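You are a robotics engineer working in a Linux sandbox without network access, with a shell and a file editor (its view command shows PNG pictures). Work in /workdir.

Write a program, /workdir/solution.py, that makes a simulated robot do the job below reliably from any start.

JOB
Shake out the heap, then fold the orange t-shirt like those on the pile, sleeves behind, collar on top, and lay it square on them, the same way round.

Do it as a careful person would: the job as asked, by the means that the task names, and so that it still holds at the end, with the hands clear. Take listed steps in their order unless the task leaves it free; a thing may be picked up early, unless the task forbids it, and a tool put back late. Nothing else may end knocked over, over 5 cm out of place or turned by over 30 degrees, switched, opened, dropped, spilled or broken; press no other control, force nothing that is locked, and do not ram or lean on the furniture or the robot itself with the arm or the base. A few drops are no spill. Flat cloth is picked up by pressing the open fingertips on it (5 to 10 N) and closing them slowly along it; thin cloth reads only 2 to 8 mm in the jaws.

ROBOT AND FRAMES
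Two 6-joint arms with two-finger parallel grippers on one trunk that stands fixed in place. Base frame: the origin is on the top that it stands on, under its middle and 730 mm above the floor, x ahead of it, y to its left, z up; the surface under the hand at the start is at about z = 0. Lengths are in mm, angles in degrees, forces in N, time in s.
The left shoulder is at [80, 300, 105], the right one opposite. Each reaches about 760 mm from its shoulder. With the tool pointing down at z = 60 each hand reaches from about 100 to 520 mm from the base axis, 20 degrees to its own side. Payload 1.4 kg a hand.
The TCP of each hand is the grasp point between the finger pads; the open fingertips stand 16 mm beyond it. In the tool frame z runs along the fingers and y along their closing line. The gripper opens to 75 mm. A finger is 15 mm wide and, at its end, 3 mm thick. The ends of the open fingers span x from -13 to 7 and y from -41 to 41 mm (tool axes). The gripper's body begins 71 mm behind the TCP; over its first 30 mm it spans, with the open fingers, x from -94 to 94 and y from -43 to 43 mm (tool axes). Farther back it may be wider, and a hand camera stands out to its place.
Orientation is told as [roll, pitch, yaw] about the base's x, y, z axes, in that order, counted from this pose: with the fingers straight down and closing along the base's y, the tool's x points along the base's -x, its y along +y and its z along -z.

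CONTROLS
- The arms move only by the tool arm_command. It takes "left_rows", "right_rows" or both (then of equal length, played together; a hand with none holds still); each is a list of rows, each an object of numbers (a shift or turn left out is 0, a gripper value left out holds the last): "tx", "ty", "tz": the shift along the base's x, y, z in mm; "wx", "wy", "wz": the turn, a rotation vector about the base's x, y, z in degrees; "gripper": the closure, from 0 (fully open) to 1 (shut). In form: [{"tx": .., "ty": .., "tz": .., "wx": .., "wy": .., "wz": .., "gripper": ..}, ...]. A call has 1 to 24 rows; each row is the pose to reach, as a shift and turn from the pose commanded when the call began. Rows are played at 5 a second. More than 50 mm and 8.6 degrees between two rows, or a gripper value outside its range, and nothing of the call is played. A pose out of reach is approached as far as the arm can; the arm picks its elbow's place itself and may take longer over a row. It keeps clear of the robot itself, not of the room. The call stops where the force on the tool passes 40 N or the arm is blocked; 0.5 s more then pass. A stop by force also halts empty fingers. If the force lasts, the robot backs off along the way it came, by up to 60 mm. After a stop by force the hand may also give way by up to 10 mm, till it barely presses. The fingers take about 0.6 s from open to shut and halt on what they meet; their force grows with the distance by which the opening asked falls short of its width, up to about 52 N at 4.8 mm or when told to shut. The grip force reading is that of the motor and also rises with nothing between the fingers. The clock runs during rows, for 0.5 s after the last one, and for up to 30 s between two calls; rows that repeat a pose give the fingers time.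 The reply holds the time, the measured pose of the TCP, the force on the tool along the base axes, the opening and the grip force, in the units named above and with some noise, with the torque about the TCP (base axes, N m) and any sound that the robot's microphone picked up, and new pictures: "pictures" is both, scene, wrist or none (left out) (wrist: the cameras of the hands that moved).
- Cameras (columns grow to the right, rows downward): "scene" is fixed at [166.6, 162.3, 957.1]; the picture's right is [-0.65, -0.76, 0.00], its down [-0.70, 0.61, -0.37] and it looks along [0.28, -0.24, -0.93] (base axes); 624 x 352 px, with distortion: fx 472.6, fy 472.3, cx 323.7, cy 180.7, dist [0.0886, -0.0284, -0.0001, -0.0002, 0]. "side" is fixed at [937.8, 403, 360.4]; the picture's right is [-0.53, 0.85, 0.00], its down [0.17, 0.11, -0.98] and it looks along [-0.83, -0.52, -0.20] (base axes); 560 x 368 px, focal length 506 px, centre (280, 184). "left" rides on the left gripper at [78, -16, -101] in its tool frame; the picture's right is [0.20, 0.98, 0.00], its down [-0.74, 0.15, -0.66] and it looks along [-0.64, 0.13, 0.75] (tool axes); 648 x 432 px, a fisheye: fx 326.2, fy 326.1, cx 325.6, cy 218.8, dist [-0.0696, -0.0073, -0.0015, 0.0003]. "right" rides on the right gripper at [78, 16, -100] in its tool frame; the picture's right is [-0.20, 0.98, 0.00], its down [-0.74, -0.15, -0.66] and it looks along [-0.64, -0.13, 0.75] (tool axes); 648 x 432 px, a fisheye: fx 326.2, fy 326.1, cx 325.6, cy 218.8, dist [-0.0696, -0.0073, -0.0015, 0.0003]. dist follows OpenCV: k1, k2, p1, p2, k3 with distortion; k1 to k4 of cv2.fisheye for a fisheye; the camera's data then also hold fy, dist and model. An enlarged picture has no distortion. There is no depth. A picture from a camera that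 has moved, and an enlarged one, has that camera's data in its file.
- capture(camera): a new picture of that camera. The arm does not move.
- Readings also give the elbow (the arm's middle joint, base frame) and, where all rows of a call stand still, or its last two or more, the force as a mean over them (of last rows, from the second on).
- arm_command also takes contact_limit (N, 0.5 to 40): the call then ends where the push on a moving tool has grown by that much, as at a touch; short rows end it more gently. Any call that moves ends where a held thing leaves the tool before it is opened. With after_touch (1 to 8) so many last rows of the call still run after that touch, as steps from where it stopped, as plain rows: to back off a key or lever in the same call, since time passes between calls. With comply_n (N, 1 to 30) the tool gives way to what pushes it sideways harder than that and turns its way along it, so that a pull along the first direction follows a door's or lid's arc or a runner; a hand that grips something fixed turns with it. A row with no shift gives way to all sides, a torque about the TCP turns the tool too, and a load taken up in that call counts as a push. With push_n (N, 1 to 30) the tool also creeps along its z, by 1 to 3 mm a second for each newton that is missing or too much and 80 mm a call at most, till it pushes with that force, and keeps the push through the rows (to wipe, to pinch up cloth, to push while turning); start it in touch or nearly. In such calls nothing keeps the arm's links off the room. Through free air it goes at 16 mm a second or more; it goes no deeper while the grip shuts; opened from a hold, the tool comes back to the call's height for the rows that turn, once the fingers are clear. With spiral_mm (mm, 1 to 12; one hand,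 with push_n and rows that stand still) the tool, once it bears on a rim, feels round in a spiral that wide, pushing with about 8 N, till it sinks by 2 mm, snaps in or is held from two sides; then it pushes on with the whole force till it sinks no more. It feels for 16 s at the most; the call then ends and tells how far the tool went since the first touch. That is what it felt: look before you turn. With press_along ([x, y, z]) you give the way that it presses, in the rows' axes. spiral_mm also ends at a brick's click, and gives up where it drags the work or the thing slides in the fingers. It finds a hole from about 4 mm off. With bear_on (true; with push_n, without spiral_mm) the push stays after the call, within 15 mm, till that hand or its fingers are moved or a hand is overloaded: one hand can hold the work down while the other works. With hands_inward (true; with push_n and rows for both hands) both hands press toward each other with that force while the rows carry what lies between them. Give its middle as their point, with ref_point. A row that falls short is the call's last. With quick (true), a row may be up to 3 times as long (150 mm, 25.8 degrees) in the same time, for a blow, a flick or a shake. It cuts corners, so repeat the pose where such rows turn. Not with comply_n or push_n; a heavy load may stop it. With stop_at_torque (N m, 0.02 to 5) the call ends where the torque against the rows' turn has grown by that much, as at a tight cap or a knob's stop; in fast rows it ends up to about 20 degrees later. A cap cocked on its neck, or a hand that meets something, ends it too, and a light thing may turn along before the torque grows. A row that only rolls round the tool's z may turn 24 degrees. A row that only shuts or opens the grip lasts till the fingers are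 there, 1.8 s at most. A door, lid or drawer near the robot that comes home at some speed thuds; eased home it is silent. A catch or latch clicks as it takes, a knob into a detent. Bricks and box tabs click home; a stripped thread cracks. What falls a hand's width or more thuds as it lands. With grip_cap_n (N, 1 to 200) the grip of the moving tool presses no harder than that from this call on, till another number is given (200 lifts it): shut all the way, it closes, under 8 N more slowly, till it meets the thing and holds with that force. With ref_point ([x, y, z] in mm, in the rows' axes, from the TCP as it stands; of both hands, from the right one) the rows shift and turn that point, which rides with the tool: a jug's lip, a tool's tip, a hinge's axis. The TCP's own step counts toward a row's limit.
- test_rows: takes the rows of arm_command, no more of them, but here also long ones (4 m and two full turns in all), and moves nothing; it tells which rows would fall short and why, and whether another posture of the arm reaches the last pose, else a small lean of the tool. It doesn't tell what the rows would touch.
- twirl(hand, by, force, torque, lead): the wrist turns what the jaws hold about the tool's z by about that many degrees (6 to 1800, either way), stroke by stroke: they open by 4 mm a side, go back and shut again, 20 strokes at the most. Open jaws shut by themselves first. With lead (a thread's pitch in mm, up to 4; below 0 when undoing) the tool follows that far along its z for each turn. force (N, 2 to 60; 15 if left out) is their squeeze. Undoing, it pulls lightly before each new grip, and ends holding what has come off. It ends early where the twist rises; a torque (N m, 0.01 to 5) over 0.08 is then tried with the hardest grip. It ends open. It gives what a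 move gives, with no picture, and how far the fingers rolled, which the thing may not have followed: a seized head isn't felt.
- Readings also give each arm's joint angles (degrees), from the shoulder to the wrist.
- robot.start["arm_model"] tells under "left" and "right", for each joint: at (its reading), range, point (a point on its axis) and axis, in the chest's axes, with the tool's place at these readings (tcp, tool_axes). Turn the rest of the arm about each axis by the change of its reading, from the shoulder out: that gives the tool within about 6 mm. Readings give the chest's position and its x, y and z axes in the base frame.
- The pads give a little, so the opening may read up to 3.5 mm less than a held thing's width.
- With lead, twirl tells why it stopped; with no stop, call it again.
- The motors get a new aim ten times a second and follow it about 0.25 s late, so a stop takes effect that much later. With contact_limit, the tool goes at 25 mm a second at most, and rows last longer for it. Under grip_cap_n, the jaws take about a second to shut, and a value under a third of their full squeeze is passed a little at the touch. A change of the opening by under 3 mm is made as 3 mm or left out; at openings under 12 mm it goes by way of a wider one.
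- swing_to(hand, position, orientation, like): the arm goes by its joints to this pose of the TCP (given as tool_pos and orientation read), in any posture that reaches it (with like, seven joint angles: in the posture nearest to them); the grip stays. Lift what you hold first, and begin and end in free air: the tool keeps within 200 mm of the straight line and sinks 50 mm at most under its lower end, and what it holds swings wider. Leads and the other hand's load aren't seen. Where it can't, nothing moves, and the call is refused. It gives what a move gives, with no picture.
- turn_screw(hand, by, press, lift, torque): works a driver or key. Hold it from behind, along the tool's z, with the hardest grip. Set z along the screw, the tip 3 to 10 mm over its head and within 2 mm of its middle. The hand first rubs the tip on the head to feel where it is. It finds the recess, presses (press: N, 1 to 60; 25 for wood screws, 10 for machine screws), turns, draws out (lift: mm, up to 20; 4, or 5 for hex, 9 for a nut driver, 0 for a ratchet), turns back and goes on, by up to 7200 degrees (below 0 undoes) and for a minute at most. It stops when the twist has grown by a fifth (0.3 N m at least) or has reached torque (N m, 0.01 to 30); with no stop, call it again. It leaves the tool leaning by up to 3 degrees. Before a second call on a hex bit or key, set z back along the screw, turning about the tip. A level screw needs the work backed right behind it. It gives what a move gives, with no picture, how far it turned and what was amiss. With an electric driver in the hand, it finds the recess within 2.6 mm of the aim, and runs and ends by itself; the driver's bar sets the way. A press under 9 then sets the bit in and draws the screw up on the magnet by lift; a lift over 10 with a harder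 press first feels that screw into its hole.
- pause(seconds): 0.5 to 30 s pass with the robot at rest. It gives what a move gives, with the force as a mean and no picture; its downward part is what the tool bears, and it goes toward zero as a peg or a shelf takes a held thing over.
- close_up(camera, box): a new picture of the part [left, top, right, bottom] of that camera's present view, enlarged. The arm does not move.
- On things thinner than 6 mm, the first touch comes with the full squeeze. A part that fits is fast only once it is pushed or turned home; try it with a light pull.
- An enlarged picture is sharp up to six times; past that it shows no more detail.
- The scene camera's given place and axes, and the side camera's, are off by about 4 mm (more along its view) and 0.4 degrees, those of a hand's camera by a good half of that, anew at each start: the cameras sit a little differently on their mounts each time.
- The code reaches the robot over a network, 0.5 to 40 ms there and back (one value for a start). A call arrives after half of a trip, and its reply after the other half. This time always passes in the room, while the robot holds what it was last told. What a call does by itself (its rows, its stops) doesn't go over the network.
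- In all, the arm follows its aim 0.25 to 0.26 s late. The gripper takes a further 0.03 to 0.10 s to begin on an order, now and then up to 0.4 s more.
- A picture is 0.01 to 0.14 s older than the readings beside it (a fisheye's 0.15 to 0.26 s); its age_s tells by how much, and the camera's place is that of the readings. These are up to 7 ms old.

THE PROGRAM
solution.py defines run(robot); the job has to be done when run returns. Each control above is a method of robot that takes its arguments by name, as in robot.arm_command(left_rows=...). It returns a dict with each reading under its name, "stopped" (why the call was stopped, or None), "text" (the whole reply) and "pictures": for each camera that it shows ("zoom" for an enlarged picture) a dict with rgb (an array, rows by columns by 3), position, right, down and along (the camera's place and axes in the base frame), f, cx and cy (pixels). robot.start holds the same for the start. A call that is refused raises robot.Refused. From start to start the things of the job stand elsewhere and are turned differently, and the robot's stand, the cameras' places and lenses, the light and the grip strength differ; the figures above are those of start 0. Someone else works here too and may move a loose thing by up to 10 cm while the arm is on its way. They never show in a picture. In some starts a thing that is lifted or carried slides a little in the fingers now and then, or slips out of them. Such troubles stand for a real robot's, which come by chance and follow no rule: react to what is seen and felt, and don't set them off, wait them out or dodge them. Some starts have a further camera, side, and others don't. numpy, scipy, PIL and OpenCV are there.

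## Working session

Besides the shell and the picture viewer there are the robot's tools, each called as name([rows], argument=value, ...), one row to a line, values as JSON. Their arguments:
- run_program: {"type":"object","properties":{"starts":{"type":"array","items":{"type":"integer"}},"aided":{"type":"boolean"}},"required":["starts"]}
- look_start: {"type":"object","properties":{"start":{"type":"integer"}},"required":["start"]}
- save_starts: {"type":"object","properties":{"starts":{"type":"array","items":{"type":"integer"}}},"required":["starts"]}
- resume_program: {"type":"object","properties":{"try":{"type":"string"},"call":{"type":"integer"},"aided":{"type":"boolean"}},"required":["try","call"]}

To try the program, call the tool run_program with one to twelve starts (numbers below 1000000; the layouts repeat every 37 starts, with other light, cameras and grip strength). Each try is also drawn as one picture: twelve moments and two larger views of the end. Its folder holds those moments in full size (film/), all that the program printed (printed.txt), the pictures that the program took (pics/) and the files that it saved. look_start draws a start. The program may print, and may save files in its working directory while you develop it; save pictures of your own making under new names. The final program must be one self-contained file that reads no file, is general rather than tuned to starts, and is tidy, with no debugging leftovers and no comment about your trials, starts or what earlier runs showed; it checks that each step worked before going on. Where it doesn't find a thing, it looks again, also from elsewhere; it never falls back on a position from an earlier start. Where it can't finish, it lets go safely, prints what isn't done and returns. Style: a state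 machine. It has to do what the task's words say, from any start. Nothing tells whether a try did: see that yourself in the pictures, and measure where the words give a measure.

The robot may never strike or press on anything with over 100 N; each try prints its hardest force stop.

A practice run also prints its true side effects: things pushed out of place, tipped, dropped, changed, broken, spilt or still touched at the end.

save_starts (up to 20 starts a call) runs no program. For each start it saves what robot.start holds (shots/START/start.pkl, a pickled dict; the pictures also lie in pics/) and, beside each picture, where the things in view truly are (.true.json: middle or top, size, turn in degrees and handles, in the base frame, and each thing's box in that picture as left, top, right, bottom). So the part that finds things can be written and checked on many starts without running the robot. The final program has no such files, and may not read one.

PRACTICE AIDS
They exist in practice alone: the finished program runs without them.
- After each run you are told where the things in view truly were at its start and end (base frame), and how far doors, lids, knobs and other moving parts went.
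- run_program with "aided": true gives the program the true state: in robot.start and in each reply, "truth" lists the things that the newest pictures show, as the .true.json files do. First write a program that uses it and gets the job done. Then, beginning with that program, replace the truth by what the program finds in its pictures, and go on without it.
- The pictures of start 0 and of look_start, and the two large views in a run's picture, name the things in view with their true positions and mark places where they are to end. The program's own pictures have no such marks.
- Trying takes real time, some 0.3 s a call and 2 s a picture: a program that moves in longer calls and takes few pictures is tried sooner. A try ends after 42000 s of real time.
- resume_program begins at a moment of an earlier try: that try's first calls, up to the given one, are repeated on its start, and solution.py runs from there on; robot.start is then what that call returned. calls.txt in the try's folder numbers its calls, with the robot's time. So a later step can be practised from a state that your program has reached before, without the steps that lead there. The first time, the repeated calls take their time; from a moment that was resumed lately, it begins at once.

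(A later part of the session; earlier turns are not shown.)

```bash
cd /workdir; cat dev/src/f_spread.py dev/src/g_shirt.py
```

```text
# ---------------------------------------------------------------- shaking out

SHAKE_HEIGHT, HANG_HEIGHT = 490.0, 425.0


@dataclass
class Lane:
    """A strip of table along which the hanging shirt is drawn toward the robot."""
    end: np.ndarray
    bearing: float
    run: float

    def place(self, hand, span, out, z):
        along = heading(self.bearing)
        return at_height(self.end + np.multiply.outer(out, along) + NOMINAL[hand].side * span / 2 * left_of(along), z)


def footprint(lengths, half_width, weight):
    """Where laid cloth will lie: how far out from the held edge, how far aside, and how much it matters."""
    return [[out, aside, weight] for out in lengths for aside in (-half_width, 0.0, half_width)]


LOOSE_SHAPE = np.array(footprint((0, 120, 250), 150.0, 1.0) + footprint([340], 60.0, 0.3))
FLAT_SHAPE = np.array(footprint((0, 100, 200, 300, 385), 150.0, 1.5) + footprint((260, 320), 225.0, 0.4))
EDGE_SHAPE = np.array(footprint([-15], 155.0, 4.0) + footprint((100, 200), 150.0, 0.5))


def rate_edges(table, bearings, shape):
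    """Places and bearings for a held edge, each with a cost for what the cloth would lie on."""
    ends = Grid([[90.0, -390.0], [330.0, 390.0]], 0.0, 15.0).points.reshape(-1, 2)
    ends, bearings = np.repeat(ends, len(bearings), 0), np.tile(bearings, len(ends))
    spots = ends[:, None] + shape[:, :1] * heading(bearings)[:, None] + shape[:, 1:2] * heading(bearings + 90)[:, None]
    return ends, bearings, (np.maximum(25.0 - table.grid.sample(table.room, spots), 0.0) / 25.0) ** 2 @ shape[:, 2]


def find_lanes(table, span, shape):
    """Lanes, best first, for cloth of this shape that is held by this span."""
    ends, bearings, costs = rate_edges(table, np.linspace(-48.0, 48.0, 13), shape)
    along, aside, runs = heading(bearings), heading(bearings + 90), np.full(len(ends), 450.0)
    for arm in NOMINAL.values():
        hand = ends + arm.side * span / 2 * aside
        offset = hand - arm.foot[:2]
        plate = norm(np.maximum(np.abs(offset) - [36.0, 100.0], 0.0))
        cramped = [150 - norm(offset), 45 - plate, 135 - norm(hand), 30 - table.grid.sample(table.room, hand)]
        edge = ends[:, None] + np.linspace(-135, 135, 7)[:, None] * aside[:, None]
        cramped += [150 - norm(edge - arm.foot[:2]).min(1), 140 - norm(edge).min(1)]
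        costs += (np.maximum(cramped, 0.0) ** 2).sum(0) / 50.0
        reach = np.sqrt(np.maximum(665.0 ** 2 - (offset * aside).sum(1) ** 2, 0))
        runs = np.minimum(runs, reach - (offset * along).sum(1))
        far = ends + shape[:, 0].max() * along + arm.side * 130.0 * aside
        costs += (np.maximum(norm(far - arm.foot[:2]) - 500.0, 0.0) / 70.0) ** 2
    costs += ((450.0 - runs) / 40.0) ** 2 + (bearings / 60.0) ** 2
    for _ in range(4):
        i = costs.argmin()
        yield Lane(ends[i], bearings[i], runs[i])
        costs[(norm(ends - ends[i]) < 25) & (np.abs(bearings - bearings[i]) < 20)] = np.inf


def lay_down(lane, hand, span):
    share = np.linspace(1.0, 0.0, 9)
    return lane.place(hand, span, lane.run * share, 10.0 + (HANG_HEIGHT - 10.0) * share ** 1.25)


def facing_of(points):
    """The bearing square to the line between the left hand's point and the right hand's."""
    return wrap(angle(points[0] - points[1]) - 90.0)


def abreast(middles, facings, span, **manner):
    """Strokes for both hands, which keep this span about a common way."""
    aside = at_height(np.reshape(span, (-1, 1)) / 2 * heading(facings + 90.0), 0.0)
    manner.setdefault("wipe", at_height(-22.0 * heading(facings[-1]), 2.0))
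    return {hand: Stroke(middles + NOMINAL[hand].side * aside, facings, **manner) for hand in HANDS}


def plan_spread(hands, points, span, shape):
    """A plan to take the shirt at two points (left hand, right hand), lift it over a lane and lay it along it."""
    share, middle, apart = np.linspace(0.0, 1.0, 7), np.mean(points, 0), norm(points[0] - points[1])
    for lane in find_lanes(hands.table, span, shape):
        lift = at_height(between([middle, lane.place("left", 0.0, 0.6 * lane.run, 0.0)[:2]], share),
                         70.0 + (SHAKE_HEIGHT - 70.0) * share ** 0.7)
        middles = np.vstack([at_height(middle, 0.0), lift, lay_down(lane, "left", 0.0)])
        facings = np.pad(between([facing_of(points), lane.bearing], share), (1, 9), "edge")
        spans = np.r_[apart, apart - 16.0 * share, [span] * 9]
        plan = hands.plan(abreast(middles, facings, spans))
        if plan:
            return plan, lane
    return None


def plan_swap(hands, points):
    """A plan to lay the held edge down with one end behind the other, so that the hands can change places."""
    ends, bearings, costs = rate_edges(hands.table, np.array([-90.0, -80.0, -70.0, 70.0, 80.0, 90.0]), EDGE_SHAPE)
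    span, middle = min(norm(points[0] - points[1]), 260.0), np.mean(points, 0)
    for i in np.argsort(costs + (norm(ends - [310.0, 0.0]) / 40.0) ** 2)[:60:3]:
        along = heading(bearings[i])
        keys = [[*middle, 70.0, facing_of(points)], [*ends[i] + 110.0 * along + [60.0, 0.0], 450.0, bearings[i] / 2],
                [*ends[i] + 170.0 * along, 220.0, bearings[i]], [*ends[i], 10.0, bearings[i]]]
        way = np.vstack([[*middle, 0.0, facing_of(points)], dense(keys, 5)])
        eased = np.interp(np.arange(len(way)), [1, 6], [1.0, 0.0])
        plan = hands.plan(abreast(way[:, :3], way[:, 3], span + eased * (norm(points[0] - points[1]) - span)))
        if plan and plan_spread(hands, np.array([plan[h].stroke.way[-1, :2] for h in HANDS[::-1]]), span, FLAT_SHAPE):
            return plan, Lane(ends[i], bearings[i], 250.0)
    return None


def spread(hands, plan, lane, span=520.0):
    """Lift the shirt, draw it taut or to this span, shake it and lay it down."""
    def aloft(width, moves, pace):
        ways = {hand: [lane.place(hand, width, 0.6 * lane.run + out, SHAKE_HEIGHT + up) for out, up in moves] for hand in HANDS}
        onward = hands.plan_onward(ways, lane.bearing, lets_go=False)
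        for i in range(len(moves) if onward else 0):
            hands.advance(onward, slice(3 + i, 4 + i), pace)
        return onward

    hands.pinch(plan)
    hands.advance(plan, slice(3, 4), STEADY)
    hands.advance(plan, slice(4, 10), 70.0)
    while True:
        hands.check_hold(plan)
        width = norm(hands.tip("left") - hands.tip("right"))
        pull = (hands.rig.lag("left") - hands.rig.lag("right"))[:2] @ heading(lane.bearing + 90.0)
        if pull > 20.0 or width > span - 1.0 or not aloft(min(width + 36.0, span), [(0, 0)], STEADY):
            break
    width -= 2.0 * max(pull - 8.0, 0.0)
    aloft(width, [(-50, -80), (40, 0), (-50, -80), (40, 0)], FLICK)
    for shift, narrowing in itertools.product((0.0, 30.0, 60.0), (0.0, 30.0)):
        moved = replace(lane, end=lane.end + shift * heading(lane.bearing), run=lane.run - 1.5 * shift)
        ways = {hand: lay_down(moved, hand, width - narrowing) for hand in HANDS}
        if onward := hands.plan_onward(ways, lane.bearing, wipe=plan["left"].stroke.wipe):
            plan = onward
            break
    hands.advance(plan, slice(-12, -11), 70.0)
    hands.advance(plan, slice(-11, -3), STEADY)
    hands.check_hold(plan)
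    hands.let_go(plan)


def plan_fetch(hands, hand, point, lane):
    """A plan to lift the shirt by one point and draw it across the lane, where both hands reach it."""
    middle = min(0.45 * lane.run, 170.0)
    keys = [at_height(point, 0.0), at_height(point + [40.0, 0.0], 260.0), lane.place(hand, -200.0, middle, SHAKE_HEIGHT),
            lane.place(hand, 300.0, middle, 25.0)]
    way = dense(keys, 6)
    return hands.plan({hand: Stroke(way, np.unwrap(NOMINAL[hand].bearing(way), period=360.0) + 90.0)})


# ---------------------------------------------------------------- the shirt as seen

def mirrored(half):
    """A line that runs from the right side to the left, given by its left half."""
    half = np.array(half, float)
    return np.vstack([half[:0:-1] * [1.0, -1.0], half])


class Pattern:
    """A stretch of outline, with the cloth on its left, as points on and beside it and their depths in the cloth."""

    def __init__(self, corners, margin=3.0):
        lengths = np.r_[0.0, np.cumsum(norm(np.diff(corners, axis=0)))]
        line = between(corners, np.interp(np.linspace(0, lengths[-1], 60), lengths, np.arange(len(corners))))
        inward = left_of(unit(np.gradient(line, axis=0)))
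        self.points = np.vstack([line - margin * inward, line + 3.0 * inward])
        self.depths = np.repeat([-margin, 3.0], len(line))
        self.turn_step = np.degrees(1.0 / norm(line).mean())


# The flat shirt, counted from the middle of its hem toward the collar.
LENGTH, HALF_WIDTH, HALF_STRIP, ARMPIT = 410.0, 152.0, 91.0, 225.0
HEM_END = Pattern(mirrored([[0, 0], [0, HALF_WIDTH - 3], [130, HALF_WIDTH]])[::-1], 20.0)
COLLAR_END = Pattern(mirrored([[0, 0], [2, 30], [13, 53], [-7, 90]]))


class Sight:
    """The outline of a thing of one colour on a level at height z."""

    def __init__(self, eyes, views, around, z, colour=is_orange):
        self.views, self.grid = views, Grid(around, 150.0, 2.0)
        self.mosaic = Mosaic(eyes, views, self.grid, z)
        self.outline = self.grid.outline(opened(closed(self.mosaic.mask(colour), 3), 1))
        if self.outline is None or len(self.outline) < 120:
            raise Setback("a shirt is not where it was")
        self.mask = self.grid.fill(self.outline)
        self.depth = depth_in(self.mask, self.grid.step)
        self.points = self.grid.points[self.mask]
        self.area = len(self.points) * self.grid.step ** 2
        in_view = depth_in(np.pad(self.mosaic.seen[1:-1, 1:-1], 1), self.grid.step)
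        self.whole = (self.grid.sample(in_view, self.outline) < 4.0).sum() < 30

    def within(self, tip, radius=36.0):
        """A place for a pinch: the middle of the cloth near a point of the outline."""
        return self.points[norm(self.points - tip) < radius].mean(0)

    def tips(self):
        return cv2.approxPolyDP(cv2.convexHull(self.outline.astype(np.float32)), 22.0, True)[:, 0].astype(float)

    def nearest(self, point):
        return self.outline[norm(self.outline - point).argmin()]

    def find(self, pattern, near=None):
        """The frame in which a pattern fits the outline best, anywhere or near a given frame, and the misfit."""
        def misfits(poses):
            spots = poses[..., None, :2] + pattern.points @ turn(2, -poses[..., 2])[..., :2, :2]
            return np.sqrt(np.minimum((self.grid.sample(self.depth, spots) - pattern.depths) ** 2, 900.0).mean(-1))

        if near is None:
            origins, bearings = self.outline[::5], np.arange(0.0, 360.0, 6.0)
        else:
            origins, bearings = Grid(near.origin, 54.0, 6.0).points.reshape(-1, 2), near.bearing + np.arange(-24, 25, 6)
        poses = np.c_[np.repeat(origins, len(bearings), 0), np.tile(bearings, len(origins))]
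        poses = poses[np.argsort(misfits(poses))[:24]]
        moves = np.array(list(itertools.product((0, -1, 1, -2, 2), repeat=3))) * [1.0, 1.0, pattern.turn_step]
        for step in (3.0, 2.0, 1.0, 0.5):
            poses = poses + step * moves[misfits(poses[:, None] + step * moves).argmin(1)]
        best = poses[misfits(poses).argmin()]
        return Frame(best[:2], wrap(best[2])), misfits(best)

    def printed(self):
        """Where the light print of the shirt's front shows."""
        tint, inner = self.mosaic.tint, self.depth > 8.0
        light = (tint[..., 1] > np.median(tint[inner][:, 1]) + 0.35) & ~is_orange(tint - [0.04, 0.0, 0.0])
        return self.grid.points[light & inner]


def look_at_shirt(eyes, around, z=3.0, colour=is_orange):
    """Look at the place around these points, and further where the shirt goes on beyond what was seen."""
    around, views, count = np.asarray(around, float)[:, :2], [], 3
    for _ in range(3):
        grid = Grid(around, 30.0, 50.0)
        near = depth_in(grid.fill(cv2.convexHull(around.astype(np.float32))[:, 0]), grid.step) > -30
        views += eyes.look(grid.points[near], count, z)
        sight = Sight(eyes, views, around, z, colour)
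        if sight.whole:
            break
        around, count = sight.outline + 40.0 * unit(sight.outline - sight.points.mean(0)), 2
    return sight


@dataclass
class Body:
    """The outstretched shirt: its frame leads from the middle of the hem to the middle of the collar."""
    sight: Sight
    frame: Frame
    length: float
    collar_misfit: float

    def outermost(self, side, low, high):
        """The point of the outline farthest out on a side (1 left, -1 right) within a stretch, in the body's frame."""
        local = self.frame.local(self.sight.outline)
        return local[np.where((local[:, 0] > low) & (local[:, 0] < high), side * local[:, 1], -np.inf).argmax()]

    def edges(self, side):
        """How far the cloth reaches to a side, at places from the hem up to the shoulder."""
        return np.array([side * self.outermost(side, u - 4, u + 4)[1] for u in np.linspace(30, self.length - 45, 14)])

    def is_stretched(self):
        return self.collar_misfit < 6.0 and abs(self.length - LENGTH) < 28.0


def trace_body(sight, guess):
    """The body near a guessed frame, whether its sides are folded in or not."""
    collar, misfit = sight.find(COLLAR_END, Frame(guess.place([LENGTH, 0.0]), guess.bearing))
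    frame = guess
    for _ in range(2):
        u, v = frame.local(sight.points).T
        hem = np.percentile(u[np.abs(v - np.median(v)) < 60.0], 1) - 4.0
        band = v[(u > hem + 20.0) & (u < hem + 50.0)]
        edges = np.array([np.percentile(band, 99) + 2.0, 2.0 - np.percentile(band, 1)])
        excess = edges - np.where(edges > (HALF_WIDTH + HALF_STRIP) / 2, HALF_WIDTH, HALF_STRIP)
        origin = frame.place([hem, (excess[0] - excess[1]) / 2])
        frame = Frame(origin, angle(collar.origin - origin))
    return Body(sight, frame, norm(collar.origin - frame.origin), misfit)


# ---------------------------------------------------------------- the pile

# A folded shirt, counted from its middle; the frame leads from the collar to the fold.
PILE_TOP, PILE_RIM = 50.0, 39.0
FOLDED_HALF = np.array([114.0, 94.0])
FOLDED = Pattern(mirrored([[107, 0], [105, 83], [-89, 90], [-103, 60], [-112, 50], [-102, 25], [-99, 0]]))
NECK_OPENING = Grid([[-85.0, -30.0], [-40.0, 30.0]], 0.0, 5.0).points
CORNERS = np.array([[1.0, 1.0], [1.0, -1.0], [-1.0, -1.0], [-1.0, 1.0]])


def find_pile(eyes, around):
    """The frame of the pile's top shirt. Its collar shows in the outline, and by being darker than the chest."""
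    sight = look_at_shirt(eyes, around, PILE_RIM, is_blue)
    middle, _, bearing = cv2.minAreaRect(sight.outline.astype(np.float32))

    def doubt(fit):
        neck, chest = (sight.grid.sample(sight.mosaic.tint, fit[0].place(k * NECK_OPENING)).mean() for k in (1, -1))
        return fit[1] + 5.0 * (neck - chest)

    pile, misfit = min((sight.find(FOLDED, Frame(np.array(middle), bearing + a)) for a in (0, 90, 180, 270)), key=doubt)
    if misfit > 7.0:
        raise Setback("the pile is not in plain sight")
    return pile
```

```bash
cd /workdir; cat dev/src/h_fold.py dev/src/j_job.py
```

```text
# ---------------------------------------------------------------- folding

SHOULDER_SPAN = 144.0
# The way of the hands that lays the hanging strip on the pile and doubles it: along the pile, and above it.
STACKING = np.array([[-52, 430], [-52, 390], [8, 345], [73, 290], [133, 235], [128, 205], [68, 170], [-2, 120],
                     [-52, 70], [-77, 22]], float)


def arc(start, end, height):
    phase = np.linspace(0.0, np.pi, 9)
    share = 0.35 * (1.0 - np.cos(phase)) + 0.3 * phase / np.pi
    return between([start, end], share) + np.outer(height * np.sin(phase), UP)


def next_tuck(body):
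    """The point to fold in next, in the body's frame: on each side the hem, then the sleeve, then what is left."""
    for side, stretch in itertools.product((1, -1), ((24.0, 32.0), (ARMPIT, np.inf), (-np.inf, np.inf))):
        tip = body.outermost(side, *stretch)
        if side * tip[1] > HALF_STRIP + 16.0:
            return tip
    return None


def plan_tuck(hands, body, tip):
    """A plan to turn a point of the edge over the fold line."""
    inward = -np.sign(tip[1]) * heading(body.frame.bearing + 90.0)
    start, radius = body.frame.place(tip) + 10.0 * inward, abs(tip[1]) - 10.0 - HALF_STRIP
    way = arc(at_height(start, 2.0), at_height(start + (2.0 * radius - 6.0) * inward, 12.0), max(0.8 * radius, 15.0))
    stroke = Stroke(way, angle(inward), 30.0, slant=np.linspace(20.0, -25.0, 9), opening=40.0,
                    wipe=at_height(25.0 * inward, 0.0))
    return hands.plan_either(stroke, replace(stroke, slant=0.0, leeway=90.0))


def shoulders(sight, collar):
    """The places for a pinch beside a collar, for the left and the right hand."""
    u, v = collar.local(sight.outline).T
    asides = np.array([0.5, -0.5]) * SHOULDER_SPAN * np.sign(heading(collar.bearing)[0])
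    return collar.place([[u[np.abs(v - aside) < 4.0].max(initial=-20.0) - 8.0, aside] for aside in asides])


def plan_stack(hands, points, facing, lift, target):
    """A plan to take the strip by its shoulders, raise it by this lift (ahead, up) and lay it doubled on the target."""
    raised = at_height(points.mean(0) + np.outer(lift[:, 0], heading(facing)), lift[:, 1])
    laid = at_height(target.place(STACKING * [1.0, 0.0]), PILE_TOP + STACKING[:, 1])
    middles = np.vstack([raised, np.linspace(raised[-1], laid[0], 4)[1:-1], laid])
    stations = np.arange(len(middles))
    eased = np.interp(stations, [0, len(lift) - 1], [1.0, 0.0])
    facings = np.interp(stations, [len(lift) - 1, len(lift) + 2], [facing, target.bearing])
    strokes = abreast(middles, facings, SHOULDER_SPAN, slant=40.0 * (1.0 - eased))
    for stroke, point in zip(strokes.values(), points):
        stroke.way[0, :2] = point
    return hands.plan(strokes)


# ---------------------------------------------------------------- the job

HEM_SPAN = 275.0


class State(Enum):
    SURVEY = "the things have not been found"
    SHAKE_OUT = "the shirt is not shaken out flat"
    FOLD_SIDES = "the shirt's sides are not folded in"
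    STACK = "the shirt is not on the pile"
    CHECK = "the shirt does not lie neatly on the pile"
    DONE = "nothing is left to do"


# How often each state may be gone through.
PATIENCE = {State.SURVEY: 5, State.SHAKE_OUT: 40, State.FOLD_SIDES: 50, State.STACK: 10, State.CHECK: 14}


class Job:
    """The state machine. Each state looks at what the last one left, acts at most once and names the next state."""

    def __init__(self, robot):
        self.rig, self.table = Rig(robot), Table()
        self.eyes, self.hands = Eyes(self.rig), Hands(self.rig, self.table)
        self.visits = dict.fromkeys(State, 0)
        self.around = None      # points round the place where the shirt should be
        self.pile = None
        self.body = None
        self.last_lay = None    # the last lane, and where the hands let go, the newer hold first
        self.tucks = 0
        self.restacks = 0
        self.correction = np.zeros(2)

    def survey(self):
        views = []
        for hand in HANDS:
            views += self.eyes.survey(hand, jitter=2.0 * (self.visits[State.SURVEY] - 1))
            if calibrate(self.rig, hand, views) < 8:
                raise Setback("a camera does not find the robot's feet")
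        self.eyes.learn_colours(views)
        mosaic = self.table.update(self.eyes, views)
        shirt, pile = (self.table.grid.outline((mosaic.share(colour) > 0.6) & (self.table.inland > 0))
                       for colour in (is_orange, is_blue))
        if shirt is None or pile is None:
            raise Setback("the shirt or the pile is not in sight")
        self.around, self.pile = shirt, find_pile(self.eyes, pile)
        return State.SHAKE_OUT

    def shake_out(self):
        sight = self.look()
        hem, misfit = sight.find(HEM_END)
        if misfit < 6.5:
            face_up = len(sight.printed()) > 100
            self.body, self.tucks = trace_body(sight, hem), 0
            if not face_up and self.ready_to_fold():
                return State.FOLD_SIDES
            if self.spread_by_hem(sight, hem, face_up):
                return State.SHAKE_OUT
        if not self.spread_by_tips(sight):
            self.fetch(sight)
        return State.SHAKE_OUT

    def fold_sides(self):
        if self.tucks:
            self.body = trace_body(self.look(5.0), self.body.frame)
        if not self.body.is_stretched() or self.tucks > 10:
            return State.SHAKE_OUT
        tip = next_tuck(self.body)
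        if tip is None:
            narrowest = min(self.body.edges(side).min() for side in (1, -1))
            return State.STACK if narrowest > HALF_STRIP - 22.0 else State.SHAKE_OUT
        plan = plan_tuck(self.hands, self.body, tip)
        if not plan:
            return State.SHAKE_OUT
        self.tucks += 1
        self.hands.make(plan, GENTLE)
        return State.FOLD_SIDES

    def stack(self):
        self.pile = find_pile(self.eyes, self.pile.place(CORNERS * FOLDED_HALF))
        self.body = trace_body(self.look(5.0), self.body.frame)
        plan = self.body.is_stretched() and self.plan_from_table()
        if not plan:
            return State.SHAKE_OUT
        self.restacks, self.correction = 0, np.zeros(2)
        self.hands.make(plan, 36.0)
        self.around = self.pile.place(CORNERS * (FOLDED_HALF + 15.0))
        return State.CHECK

    def check(self):
        sight = self.look(PILE_TOP + 9.0)
        packet, misfit = sight.find(FOLDED, self.pile)
        local = self.pile.local(sight.outline)
        overhang = np.array([local.max(0), -local.min(0)]) - FOLDED_HALF
        collar, collar_misfit = sight.find(COLLAR_END, Frame(packet.place([-100.0, 0.0]), packet.bearing + 180.0))
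        if misfit > 16.0 or collar_misfit > 7.0 or len(sight.printed()) < 100 or self.restacks > 2:
            return State.SHAKE_OUT
        if self.is_neat(overhang):
            return State.DONE
        self.correction -= (overhang[0] - overhang[1]) / 2
        lift = np.array([[0, 6], [25, 70], [75, 130], [130, 190], [160, 260], [110, 340], [50, 400], [40, 440]]) + [0, PILE_TOP]
        target = Frame(self.pile.place(self.correction), self.pile.bearing)
        plan = plan_stack(self.hands, shoulders(sight, Frame(collar.origin, packet.bearing + 180.0)), packet.bearing, lift, target)
        if not plan:
            return State.SHAKE_OUT
        self.restacks += 1
        self.hands.make(plan, 36.0)
        return State.CHECK

    def is_neat(self, overhang):
        return overhang.max() < 13.0 and overhang.min() > -18.0 and np.abs(overhang.sum(0)).max() < 20.0

    def look(self, z=3.0):
        sight = look_at_shirt(self.eyes, self.around, z)
        self.around = sight.outline
        return sight

    def ready_to_fold(self):
        body = self.body
        trunk = body.frame.place(Grid([[20.0, -125.0], [body.length - 50.0, 125.0]], 0.0, 10.0).points)
        sleeves = [side * body.outermost(side, ARMPIT, np.inf)[1] for side in (1, -1)]
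        flat = body.is_stretched() and body.sight.grid.sample(body.sight.depth, trunk).min() > -8.0
        clear = self.table.grid.sample(self.table.room, trunk).min() > 0.0
        return flat and clear and min(sleeves) > HALF_WIDTH + 20.0 and self.plan_from_table()

    def plan_from_table(self):
        body, share = self.body, np.linspace(0.0, 1.0, 6)
        collar = Frame(body.frame.place([body.length, 0.0]), body.frame.bearing)
        lift = np.c_[-230.0 * share ** 1.3, 3.0 + 480.0 * share]
        return plan_stack(self.hands, shoulders(body.sight, collar), collar.bearing, lift, self.pile)

    def expect_on(self, lane):
        self.last_lay = None
        self.around = [lane.place(hand, 460.0, out, 0.0) for hand in HANDS for out in (0.0, 390.0)]

    def spread_by_hem(self, sight, hem, face_up):
        """Hold the hem so that the shirt comes to lie face down, or else prepare that hold."""
        corners = np.array([sight.within(sight.nearest(hem.place([-5.0, side * 160.0])), 32.0) for side in (1, -1)])
        corners = corners[::-1] if face_up else corners
        if found := plan_spread(self.hands, corners, HEM_SPAN, FLAT_SHAPE):
            self.expect_on(found[1])
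            spread(self.hands, *found, HEM_SPAN)
        elif found := plan_swap(self.hands, corners[::-1]):
            self.expect_on(found[1])
            self.hands.make(found[0], 60.0)
        return bool(found)

    def spread_by_tips(self, sight):
        """Hold what hung lowest and a point held before; or, in a heap, two tips that lie far apart."""
        pairs = []
        if self.last_lay:
            lane, ends = self.last_lay
            lowest = sight.outline[(sight.outline @ heading(lane.bearing)).argmax()]
            for end in ends:
                outward = unit(end - sight.points.mean(0))
                pairs.append((lowest, sight.outline[(sight.outline @ outward - 0.5 * norm(sight.outline - end)).argmax()]))
        pairs += sorted(itertools.combinations(sight.tips(), 2), key=lambda pair: -norm(pair[0] - pair[1]))
        for pair in pairs[:10]:
            points = np.array([sight.within(tip) for tip in pair])
            order = min(([0, 1], [1, 0]), key=lambda o: abs(facing_of(points[o])))
            apart = norm(points[0] - points[1])
            found = apart > 110.0 and plan_spread(self.hands, points[order], max(380.0, apart), LOOSE_SHAPE)
            if found:
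                self.expect_on(found[1])
                spread(self.hands, *found)
                self.last_lay = found[1], [self.hands.tip(HANDS[i])[:2] for i in order]
                return True
        return False

    def fetch(self, sight):
        lane = next(find_lanes(self.table, 380.0, LOOSE_SHAPE))
        for tip in self.rig.random.permutation(sight.tips()):
            point = sight.within(tip)
            hand = min(HANDS, key=lambda h: abs(norm(point - NOMINAL[h].foot[:2]) - 300.0))
            if plan := plan_fetch(self.hands, hand, point, lane):
                self.expect_on(lane)
                self.hands.make(plan, 70.0)
                return
        raise Setback("the shirt is out of reach")

    def run(self):
        steps = {State.SURVEY: self.survey, State.SHAKE_OUT: self.shake_out, State.FOLD_SIDES: self.fold_sides,
                 State.STACK: self.stack, State.CHECK: self.check}
        state = State.SURVEY
        while state is not State.DONE and self.visits[state] < PATIENCE[state]:
            self.visits[state] += 1
            try:
                state = steps[state]()
            except Setback as setback:
                print(f"Looking again, because {setback}.")
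                with suppress(Setback):
                    self.hands.set_down()
        with suppress(Setback):
            self.rig.travel(dict.fromkeys(HANDS, PARK))
            self.rig.flush()
        if state is not State.DONE:
            print(f"Not done: {state.value}.")


def run(robot):
    Job(robot).run()
```

```bash
cd /workdir; for f in build.py trace.py gl.py g2.py x1.py sh.sh tres.py fake.py ld.py mk.py; do echo "#### $f"; cat dev/$f; done; ls runs | tail -30
```

```text
#### build.py
"""build.py EXPERIMENT [RUN whose survey is embedded]"""
import sys,glob,pickle,zlib,base64,numpy as np
src=''.join(open(f).read() for f in sorted(glob.glob('/workdir/dev/src/*.py')))
if len(sys.argv)>1: src+=open('/workdir/dev/hook.py').read()+''.join(open(f'/workdir/dev/{e}.py').read() for e in sys.argv[1].split(','))
if len(sys.argv)>2:
    S=pickle.load(open(f'/workdir/runs/{sys.argv[2]}/survey.pkl','rb')); L=lambda v:np.asarray(v).tolist()
    D=dict(pictures={h:{k:L(v) for k,v in S['start']['pictures'][h].items() if k!='rgb'} for h in('left','right')},truth=S['truth'],pose={k:L(v) for k,v in S['start'].items() if k.endswith(('tool_pos','orientation'))},errors={h:L(e) for h,e in S['errors'].items()},colour={h:L(e) for h,e in S['colour'].items()},
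        table={k:np.clip(v,-200,200).astype('i2').tobytes() for k,v in S['table'].items()})
    src+='STATE = %r\n'%base64.b85encode(zlib.compress(pickle.dumps(D,4),9))
open('/workdir/solution.py','w').write(src.rstrip('\n')+'\n')
#### trace.py
# ======== tracing of the real job
class Halt(Exception): pass
CAP = 4200; SPY = [None]; TAG = ['']; PEND = []
def flush_look(marks=(), lines=(), tag=''):
    if PEND:
        eyes, s, call, extra = PEND.pop(); n, SPY[0].n = SPY[0].n, call
        save_sight(SPY[0], eyes, s, '%d #%d %s %s' % (NLOOK[0], call, TAG[0], tag), marks, list(lines) + extra); SPY[0].n = n
def wrapped(owner, name):
    def deco(f):
        old = owner[name] if isinstance(owner, dict) else getattr(owner, name)
        def new(*a, **k): return f(old, *a, **k)
        owner.__setitem__(name, new) if isinstance(owner, dict) else setattr(owner, name, new)
    return deco
@wrapped(globals(), 'look_at_shirt')
def _(old, eyes, around, z=3.0, colour=is_orange):
    flush_look(); s = old(eyes, around, z, colour)
    if colour is is_orange: PEND.append((eyes, s, SPY[0].n, []))
    return s
@wrapped(globals(), 'find_pile')
def _(old, *a):
    f = old(*a); p = SPY[0].truth.get('folded blue t-shirt')
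    log('PILE', R0(f.origin), round(f.bearing, 1), p and ('truth at', R0(f.local(p['centre'])), round(wrap(p['yaw'] - 90 - f.bearing), 1))); return f
@wrapped(globals(), 'trace_body')
def _(old, *a):
    b = old(*a); log('BODY', R0(b.frame.origin), round(b.frame.bearing), 'len %.0f k %.1f' % (b.length, b.collar_misfit), R0(b.edges(1)[::2]), R0(b.edges(-1)[::2]))
    if PEND: PEND[0][3].extend(b.frame.place([[0, k], [b.length, k]]) for k in (HALF_STRIP, -HALF_STRIP))
    return b
@wrapped(Hands, 'pinch')
def _(old, self, plan, *a):
    flush_look([o.stroke.way[0] for o in plan.values()]); log('PINCH', brief(plan)); return old(self, plan, *a)
@wrapped(Table, 'update')
def _(old, self, eyes, views):
    m = old(self, eyes, views); robot = SPY[0]
    pickle.dump(dict(start=dict(robot.start), views=pack(views), truth=dict(robot.truth), errors=errors_of(eyes.rig), colour=eyes.table_colour, table={k: v for k, v in self.__dict__.items() if isinstance(v, np.ndarray)}), open('survey.pkl', 'wb'))
    return m
def traced(name):
    @wrapped(Job, name)
    def _(old, self, *a):
        if not a:
            if name != 'fold_sides' or self.tucks: flush_look()
            if time.time() - SPY[0].t0 > CAP: raise Halt('time')
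        TAG[0] = name; t0 = time.process_time()
        try: r = old(self, *a)
        except Setback as e: log('SETBACK', name, e); raise
        if not a and r.name.lower() != name: log('STATE', name, '->', r.name, 'call', SPY[0].n, 't %.0f real %.0f cpu %.1f' % (SPY[0].t, time.time() - SPY[0].t0, time.process_time() - t0))
        return r
for _n in 'survey shake_out fold_sides stack check spread_by_hem spread_by_tips fetch'.split(): traced(_n)
def run(robot):
    SPY[0] = robot = Spy(robot)
    try: main(robot)
    except Halt as e: log('HALT', e)
    except Exception: log(traceback.format_exc())
    flush_look()
def main(robot): Job(robot).run()
#### gl.py
def job_of(robot, pile, body=None, around=None):
    rig, eyes, table, hands = resumed(robot); j = Job.__new__(Job); r0 = robot.start
    j.__init__(robot); j.rig, j.eyes, j.table, j.hands = rig, eyes, table, hands
    j.pile = Frame(np.array(pile[:2], float), pile[2])
    if body:
        f = Frame(np.array(body[:2], float), body[2]); j.around = f.place([[0, 100], [0, -100], [420, 100], [420, -100]]); j.body = trace_body(j.look(5.), f); j.tucks = 1
    return j
def end_at(s, f, v, way):
    L = f.local(s.outline); sel = abs(L[:, 1] - v) < 4; return s.outline[sel][(way * L[sel, 0]).argmax()]
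def carry_snap(robot, hands, plan, cuts, pace):
    hands.pinch(plan)
    for a, b in zip([3] + cuts, cuts + [-3]):
        hands.advance(plan, slice(a, b), pace); hands.check_hold(plan); snap(robot, ('side',))
    log('WIDTHS', [hands.rig.width(h) for h in plan]); hands.let_go(plan)
def final(robot, j):
    j.around = j.pile.place(CORNERS * (FOLDED_HALF + 15.0)); s = j.look(PILE_TOP + 9.); L = j.pile.local(s.outline)
    PEND[0][3].append(j.pile.place((CORNERS * FOLDED_HALF)[[0, 1, 2, 3, 0]])); T = robot.truth['orange t-shirt']
    log('OVERHANG far,left,near,right', R0((np.array([L.max(0), -L.min(0)]) - FOLDED_HALF).ravel()), 'corners', R0(j.pile.local(np.array(T['own_corners']))), 'neck', R0(j.pile.local(T['neck']))); snap(robot)
    for i, v in enumerate(s.views[:2]): cv2.imwrite('p9%d.jpg' % i, v.rgb[..., ::-1])
def pair(points, middles, facings, **k):
    st = abreast(middles, np.broadcast_to(facings, len(middles)) * 1., norm(points[0] - points[1]), **k)
    for s, p in zip(st.values(), points): s.way[0, :2] = p
    return st
def hem_over(robot, j):
    b = j.body; f = b.frame; ax = heading(f.bearing); P = np.array([end_at(b.sight, f, v, -1) + 4 * ax for v in (66, -66)])
    way = arc(at_height(P.mean(0), 3.), at_height(f.place([b.length - 105, 0]), 26.), 130.)
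    plan = j.hands.plan(pair(P, way, f.bearing, slant=np.linspace(9, -15, 9), wipe=at_height(25 * ax, 3.))); carry_snap(robot, j.hands, plan, [7], 30.)
    s = j.look(10.); u, v = f.local(s.points).T; u0 = np.percentile(u, 1); f = Frame(f.place([u0, v[u < u0 + 60].mean()]), f.bearing); log('PACKET', f, R0([u.max() - u0, v.min(), v.max()]))
    return s, f
#### g2.py
def main(robot):
    j = job_of(robot, (431, 249, 1.2), (156, -183, 18.)); s, f = hem_over(robot, j); ax = heading(f.bearing)
    P = np.array([end_at(s, f, v, -1) + 10 * ax for v in (70, -70)])
    lift = np.array([[0, 3], [15, 60], [60, 140], [130, 200], [190, 260], [190, 330]], float)
    K = np.array([[-125, 270], [-118, 228], [-95, 195], [-55, 160], [-5, 122], [45, 84], [85, 50], [103, 24]], float)
    a = at_height(P.mean(0) + np.outer(lift[:, 0], ax), lift[:, 1]); b = at_height(j.pile.place(K * [1, 0]), 50 + K[:, 1]); M = np.vstack([a, np.linspace(a[-1], b[0], 4)[1:-1], b])
    plan = j.hands.plan(pair(P, M, np.interp(np.arange(16), [5, 8], [f.bearing, j.pile.bearing]), slant=np.interp(np.arange(16), [0, 15], [15, 0]), opening=52., wipe=at_height(22 * heading(j.pile.bearing), 3.)))
    carry_snap(robot, j.hands, plan, [6, 8, 11, 13, 15], 34.); final(robot, j)
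#### x1.py
@wrapped(Job, 'is_neat')
def _(old, self, o):
    log('OVERHANG far,left,near,right', R0(o.ravel()), old(self, o)); PEND[0][3].append(self.pile.place((CORNERS * FOLDED_HALF)[[0, 1, 2, 3, 0]])); return self.restacks > 0
@wrapped(Job, 'check')
def _(old, self):
    r = old(self)
    if r is State.SHAKE_OUT: raise Halt('bad packet')
    return r
#### sh.sh
#!/bin/bash
# sh.sh [RUN]: log and pictures of a run (default: the last)
cd /workdir; r=runs/${1:-$(ls runs | tail -1)}; echo $r
grep -E -v '^  ' $r/log.txt | sed -e "s/{'own_corners'.*'top_z'//" | cut -c1-200; grep -E 'STOPPED|ODD' $r/log.txt | cut -c1-300 | head -3; grep '^  #' $r/log.txt | tail -1 | cut -c1-60
python3 dev/mk.py ${2:-6} ${3:-300} $(ls $r/v*.jpg $r/p*.jpg 2>/dev/null)
#### tres.py
"""dry run of a resumed experiment: tres.py RUN LOOK"""
import sys,os; sys.path.insert(0,'/workdir/dev'); from fake import *
os.makedirs('/tmp/w',exist_ok=True); os.chdir('/tmp/w'); exec(compile(open('/workdir/solution.py').read(),'/workdir/solution.py','exec'))
def rect(t): return np.array(t['centre'][:2])+np.array([[1,1],[1,-1],[-1,-1],[-1,1]])*t['size'][:2]/2@turn(2,t['yaw'])[:2,:2].T
s=int(sys.argv[1].split('start')[1].split('_')[0])%37; f=Painter(globals(),s,[]); T={t['name']:t for t in f.start['truth']}
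D=pickle.load(open(f'/workdir/runs/{sys.argv[1]}/look{int(sys.argv[2]):02d}.pkl','rb')); shirt=D['outline']; f.errors=D['errors']
f.polys=[([[-150,420],[650,420],[650,-800],[-150,-800]],(140,168,146)),(rect(T['linen board']),(120,95,70)),(shirt,(170,90,55))]
run(f); print(''.join(l[:200]+'\n' for l in open('log.txt').read().split('\n') if not l.startswith(('  #','LOOK'))))
#### fake.py
"""kinematic stand-in for the robot (no cloth), to catch errors before a real run"""
import pickle, numpy as np
from scipy.spatial.transform import Rotation
class Fake:
    class Refused(Exception): pass
    def __init__(s, S, start=0):
        s.S=S; s.start=pickle.load(open(f'/workdir/shots/{start}/start.pkl','rb')); s.r=dict(s.start); s.cmd={h:S['read_pose'](s.start,h) for h in S['HANDS']}
        import json,glob
        s.start['truth']=json.load(open(glob.glob(f'/workdir/shots/{start}/pics/*scene.true.json')[0]))['things']
        for f in glob.glob(f'/workdir/runs/010_start{start}/survey.pkl'): s.start['truth']=list(pickle.load(open(f,'rb'))['truth'].values())
    def arm_command(s, quick=False, pictures=None, **kw):
        S=s.S; r=dict(s.r); r['stopped']=None; r['text']=''
        for h in S['HANDS']:
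            rows=kw.get(h+'_rows')
            if not rows: continue
            p0,a0=s.cmd[h]; pl,al=p0,a0
            for w in rows:
                p=p0+[w['tx'],w['ty'],w['tz']]; a=Rotation.from_rotvec([w['wx'],w['wy'],w['wz']],degrees=True).as_matrix()@a0
                assert np.linalg.norm(p-pl)<150 and np.degrees(Rotation.from_matrix(a@al.T).magnitude())<25.8 and 0<=w['gripper']<=1
                q=S['NOMINAL'][h].joints(p,a); assert not np.isnan(q).any(),(h,p); pl,al=p,a
            s.cmd[h]=p,a; r[h+'_tool_pos']=p.tolist(); r[h+'_orientation']=Rotation.from_matrix(a@S['FINGERS_DOWN']).as_euler('xyz',degrees=True).tolist()
            r[h+'_joint angles']=np.insert(q,2,0).tolist(); r[h+'_width']=max(5,75*(1-w['gripper'])); n=len(rows)
        r['time_s']=s.r['time_s']+0.5+0.2*n; s.r=r; return r
    def capture(s,camera): return s.r
    def test_rows(s,**kw): return {'text':''}
import cv2
class Painter(Fake):
    """renders a flat picture of the table for the hand cameras"""
    def __init__(s,S,start,polys):
        super().__init__(S,start); s.g=S['Grid']([[-700,-1000],[1000,1000]],0,2.); s.polys=polys; s.cams={h:S['Camera'](s.start,h) for h in S['HANDS']}
        s.rays={h:c.rays(np.moveaxis(np.indices((432,648))[::-1],0,-1).astype(float)) for h,c in s.cams.items()}
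    def capture(s,camera):
        S=s.S; im=np.zeros(s.g.shape+(3,),'u1'); im[:]=(180,160,120)
        for p,c in s.polys+[([[24,y-100],[96,y-100],[96,y+100],[24,y+100]],(50,50,55)) for y in(300,-300)]: im[s.g.fill(np.array(p,float))]=c
        o,a=s.cams[camera].place(S['Arm'](camera,getattr(s,'errors',{}).get(camera,np.zeros(15))),S['read_joints'](s.r,camera)); w=s.rays[camera]@a.T; P=o+w*(o[2]/np.maximum(-w[...,2:],1e-3))
        rgb=cv2.remap(im,s.g.cells(P).astype('f4'),None,1)
        b=[t for t in s.start['truth'] if 'blue' in t['name']][0]; F=S['Frame'](np.array(b['centre'][:2]),b['yaw']-90)
        rgb[s.g.sample(s.g.fill(F.place(S['FOLDED'].points[:60])),o+w*((o[2]-39)/np.maximum(-w[...,2:],1e-3)))]=(60,90,140)
        return dict(s.r,pictures={camera:dict(rgb=rgb)})
#### ld.py
import glob,pickle,sys,time,json
sys.path.insert(0,'/workdir/dev')
exec(compile(''.join(open(f).read() for f in sorted(glob.glob('/workdir/dev/src/*.py'))),'src','exec'))
from fake import Fake
from mk import mont
np.set_printoptions(precision=1,suppress=True,linewidth=200)
def R0(x): return np.round(np.asarray(x, float)).astype(int).tolist()
def unpack(vs): return [View(h,cv2.imdecode(b,1)[...,::-1].copy(),j) for h,b,j in vs]
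def rig_of(start):
    f=Fake(globals()); f.start=start; return Rig(f)
def top(im): return np.ascontiguousarray(np.swapaxes(im,0,1)[::-1,::-1,::-1]).clip(0,255).astype('u1')
def rect(t): return np.array(t['centre'][:2])+np.array([[1,1],[1,-1],[-1,-1],[-1,1]])*t['size'][:2]/2@turn(2,t['yaw'])[:2,:2].T
def truth0(s):
    T={}
    for f in glob.glob(f'/workdir/shots/{s%37}/pics/*.true.json'):
        for t in json.load(open(f))['things']: T[t['name']]=t
    return T
def show(tint): return top(np.exp(tint)*[140,168,146])
_S={}
def load(run,n,z=3.0):
    """the Sight of a saved look, and the saved data"""
    import os
    D=pickle.load(open(f'/workdir/runs/{run}/look{n:02d}.pkl','rb'))
    if run not in _S:
        f=f'/workdir/runs/{run}/survey.pkl'
        S=pickle.load(open(f if os.path.exists(f) else glob.glob('/workdir/runs/*_start'+run.split('start')[1].split('_')[0]+'/survey.pkl')[-1],'rb')); _S[run]=rig_of(S['start'])
    rig=_S[run]; rig.arms={h:Arm(h,e) for h,e in D['errors'].items()}
    eyes=Eyes.__new__(Eyes); eyes.rig=rig; eyes.table_colour=D['colour']; D['eyes']=eyes
    return Sight(eyes,unpack(D['views']),D['outline'],z),D
def hands_of(run):
    S=pickle.load(open(f'/workdir/runs/{run}/survey.pkl','rb'))
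    rig=rig_of(S['start']); rig.arms={h:Arm(h,e) for h,e in S['errors'].items()}; tb=Table(); tb.__dict__.update(S['table']); return Hands(rig,tb)
def att(r, i):
    k = np.nanargmin(np.abs(r.choices[i] - r.postures[i]).sum(1)); return (int(wrap(TWIST[k] - 90, 180)), int(LEAN[k]), int(ROLL[k]))
def brief(plan): return plan and [(h[0], att(r, 2), att(r, -4), round(float(r.cost), 1)) for h, r in plan.items()]
#### mk.py
import sys,glob,cv2,numpy as np
def mont(files,cols,w,out='dev/m.png',label=True):
    ims=[]
    for f in files:
        im=cv2.imread(f) if isinstance(f,str) else f
        im=cv2.resize(im,(w,int(im.shape[0]*w/im.shape[1])),interpolation=cv2.INTER_AREA)
        if isinstance(f,str) and label:
            t=f.replace('runs/','').replace('pics/','').replace('.png','').replace('.jpg','').replace('start','s')
            cv2.putText(im,t,(3,12),0,0.42,(0,0,0),3);cv2.putText(im,t,(3,12),0,0.42,(0,255,255),1)
        ims.append(im)
    rows=[]; cols=min(cols,len(ims))
    for i in range(0,len(ims),cols):
        g=ims[i:i+cols];h=max(x.shape[0] for x in g)
        g=[np.pad(x,((0,h-x.shape[0]),(0,0),(0,0))) for x in g]
        while len(g)<cols:g.append(np.zeros_like(g[0]))
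        rows.append(np.hstack(g))
    cv2.imwrite(out,np.vstack(rows))
if __name__=='__main__':
    mont(sys.argv[3:],int(sys.argv[1]),int(sys.argv[2]))
010_start20
010_start25
010_start3
010_start31
010_start33
010_start4
010_start6
010_start8
011_start31
012_start31
013_start31
014_start31
015_start31
016_start31
017_start31
018_start31
019_start0
019_start1
019_start12
019_start14
019_start2
019_start20
019_start3
019_start31
019_start33
019_start5
019_start7
019_start8
020_start31
021_start31
```

View /workdir/start0/pics/000_scene.png

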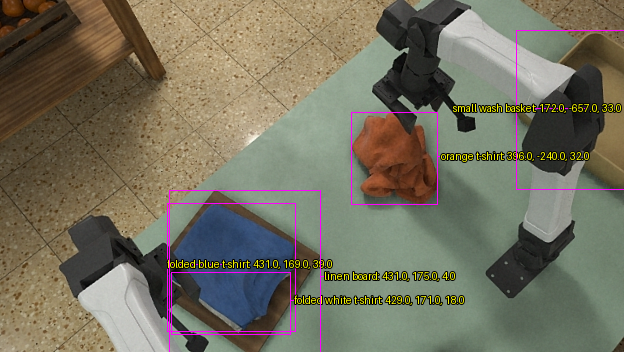

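```bash
cd /workdir; cat dev/hook.py; dev/sh.sh 020_start31 5 380; ls runs/020_start31
```

```text
# ======== DEV HOOKS
import builtins, pickle, time, traceback, os
LOG = open('log.txt', 'w')
np.set_printoptions(precision=1, suppress=True, linewidth=220, legacy='1.25')
def log(*a): builtins.print(*a, file=LOG, flush=True)
def R0(x): return np.round(np.asarray(x, float)).astype(int).tolist()
class Spy:
    def __init__(s, robot):
        s.r = robot; s.start = robot.start; s.Refused = robot.Refused; s.n = 0; s.t = robot.start['time_s']; s.t0 = time.time(); s.truth = {}; s.note(robot.start)
    def note(s, r):
        for t in r.get('truth', []) or []: s.truth[t['name']] = t
    def __getattr__(s, name):
        def call(**kw):
            r = getattr(s.r, name)(**kw); s.n += 1; s.note(r)
            if name == 'arm_command':
                odd = [l for l in r['text'].split('\n') if not l.startswith(('left_', 'right_', 'chest', 'time_s')) and 'joints allow' not in l]
                log('  #%d t=%.1f (+%.1f, %d rows, real %.0f)' % (s.n, r['time_s'], r['time_s'] - s.t, len(kw.get('left_rows') or kw.get('right_rows')), time.time() - s.t0),
                    *['%s %s F%s w%.1f' % (h[0], R0(r[h + '_tool_pos']), R0(r[h + '_contact_force']), r[h + '_width']) for h in HANDS], ('STOPPED %s' % r['stopped']) if r['stopped'] else '', ('ODD %s' % odd) if odd else '')
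            s.t = r.get('time_s', s.t)
            return r
        return call
def pack(views): return [(v.hand, cv2.imencode('.jpg', v.rgb[..., ::-1], [1, 97, cv2.IMWRITE_JPEG_SAMPLING_FACTOR, cv2.IMWRITE_JPEG_SAMPLING_FACTOR_444])[1], v.joints) for v in views]
def top(im): return np.ascontiguousarray(np.swapaxes(im, 0, 1)[::-1, ::-1, ::-1]).clip(0, 255).astype('u1')
def errors_of(rig): return {h: a.errors for h, a in rig.arms.items()}
NLOOK = [0]
def save_sight(robot, eyes, sight, tag='', marks=(), lines=()):
    n = NLOOK[0]; NLOOK[0] += 1; t = robot.truth.get('orange t-shirt')
    log('LOOK', n, tag, 'call', robot.n, 'area %.0f' % sight.area, t and {k: R0(t[k]) if k != 'lies_open' else t[k] for k in ('own_corners', 'neck', 'top_z', 'lies_open') if k in t})
    pickle.dump(dict(views=pack(sight.views), outline=sight.outline, truth=dict(robot.truth), errors=errors_of(eyes.rig), colour=eyes.table_colour, tag=tag, call=robot.n), open('look%02d.pkl' % n, 'wb'))
    im = (np.exp(sight.mosaic.tint) * [140, 168, 146] * sight.mosaic.seen[..., None]).clip(0, 255).astype('u1')
    for l in lines: cv2.polylines(im, [(sight.grid.cells(l) * 8).astype('i4')], False, (255, 255, 255), 1, 16, 3)
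    for i, m in enumerate(marks): cv2.circle(im, tuple(sight.grid.cells(m).astype(int).tolist()), 4, ((0, 0, 255), (0, 255, 0), (0, 0, 0))[min(i, 2)], -1)
    c = sight.grid.cells((sight.outline.min(0) + sight.outline.max(0)) / 2); im = top(cv2.getRectSubPix(im, (300, 300), tuple(np.round(c) + .5)))
    cv2.putText(im, tag, (3, 294), 0, 0.42, (0, 0, 0), 1, 16); cv2.imwrite('v%02d.jpg' % n, im, [1, 93])
def resumed(robot):
    import zlib, base64
    S = pickle.loads(zlib.decompress(base64.b85decode(STATE)))
    robot.start = dict(robot.start, pictures=S['pictures']); robot.truth = {**S['truth'], **robot.truth}
    rig = Rig(robot); rig.cameras = {h: Camera(dict(S['pose'], pictures=S['pictures']), h) for h in HANDS}; rig.arms = {h: Arm(h, np.array(e)) for h, e in S['errors'].items()}; eyes = Eyes(rig); eyes.table_colour = {h: np.array(c) for h, c in S['colour'].items()}
    rig.opening = {h: 0.0 if rig.width(h) < 15 else rig.width(h) for h in HANDS}
    table = Table(); table.__dict__.update({k: np.frombuffer(v, 'i2').reshape(table.grid.shape).astype(bool if k == 'bare' else float) for k, v in S['table'].items()})
    return rig, eyes, table, Hands(rig, table)
NSNAP = [0]
def snap(robot, cams=('scene', 'side')):
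    for c in cams:
        try: cv2.imwrite('p%02d_%s.jpg' % (NSNAP[0], c), robot.capture(camera=c)['pictures'][c]['rgb'][..., ::-1])
        except Exception: pass
    NSNAP[0] += 1
def att(r, i):
    k = np.nanargmin(np.abs(r.choices[i] - r.postures[i]).sum(1)); return (int(wrap(TWIST[k] - 90, 180)), int(LEAN[k]), int(ROLL[k]))
def brief(plan): return plan and [(h[0], att(r, 2), att(r, -4), round(float(r.cost), 1)) for h, r in plan.items()]
runs/020_start31
BODY [156, -184] 18 len 400 k 3.9 [90, 93, 96, 97, 96, 102, 102] [90, 99, 104, 102, 100, 97, 95]
LOOK 0 0 #7   call 7 area 78000 : 45, 'lies_open': 0.55}
PINCH [('l', (-75, 20, 0), (-60, 0, -15), 19.8), ('r', (15, 30, 0), (15, 0, 15), 4.4)]
WIDTHS [6.5, 4.1]
PACKET Frame(origin=array([ 380.5, -114.5]), bearing=18.458471958395968) [178, -104, 106]
LOOK 1 1 #23   call 23 area 32896 : 56, 'lies_open': 0.25}
PINCH [('l', (0, -30, 0), (0, -10, 15), 4.7), ('r', (15, -10, 0), (15, -20, -45), 7.8)]
Traceback (most recent call last):
<run_path>.Setback: a move ended early: stopped in row 17 (left hand): the held thing left the tool; the commanded pose is now the measured one

  #25 t=412.4 (+5.0, 18 rows, real 276) l [377, -47, 32] F[0, 0, 1] w12.2 r [407, -178, 32] F[-2, 0, 0] w11.6 STOPPED stopped in row 17 (left hand): the held thing left the tool; the commanded pose is now the measured one ODD ['stopped in row 17 (left hand): the held thing left the tool; the command
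  #25 t=412.4 (+5.0, 18 rows, real 276) l [377, -47, 32] F[0
calls.txt
film
film.png
log.txt
look00.pkl
look01.pkl
p00_side.jpg
p01_side.jpg
pics
printed.txt
solution.py
v00.jpg
v01.jpg
```

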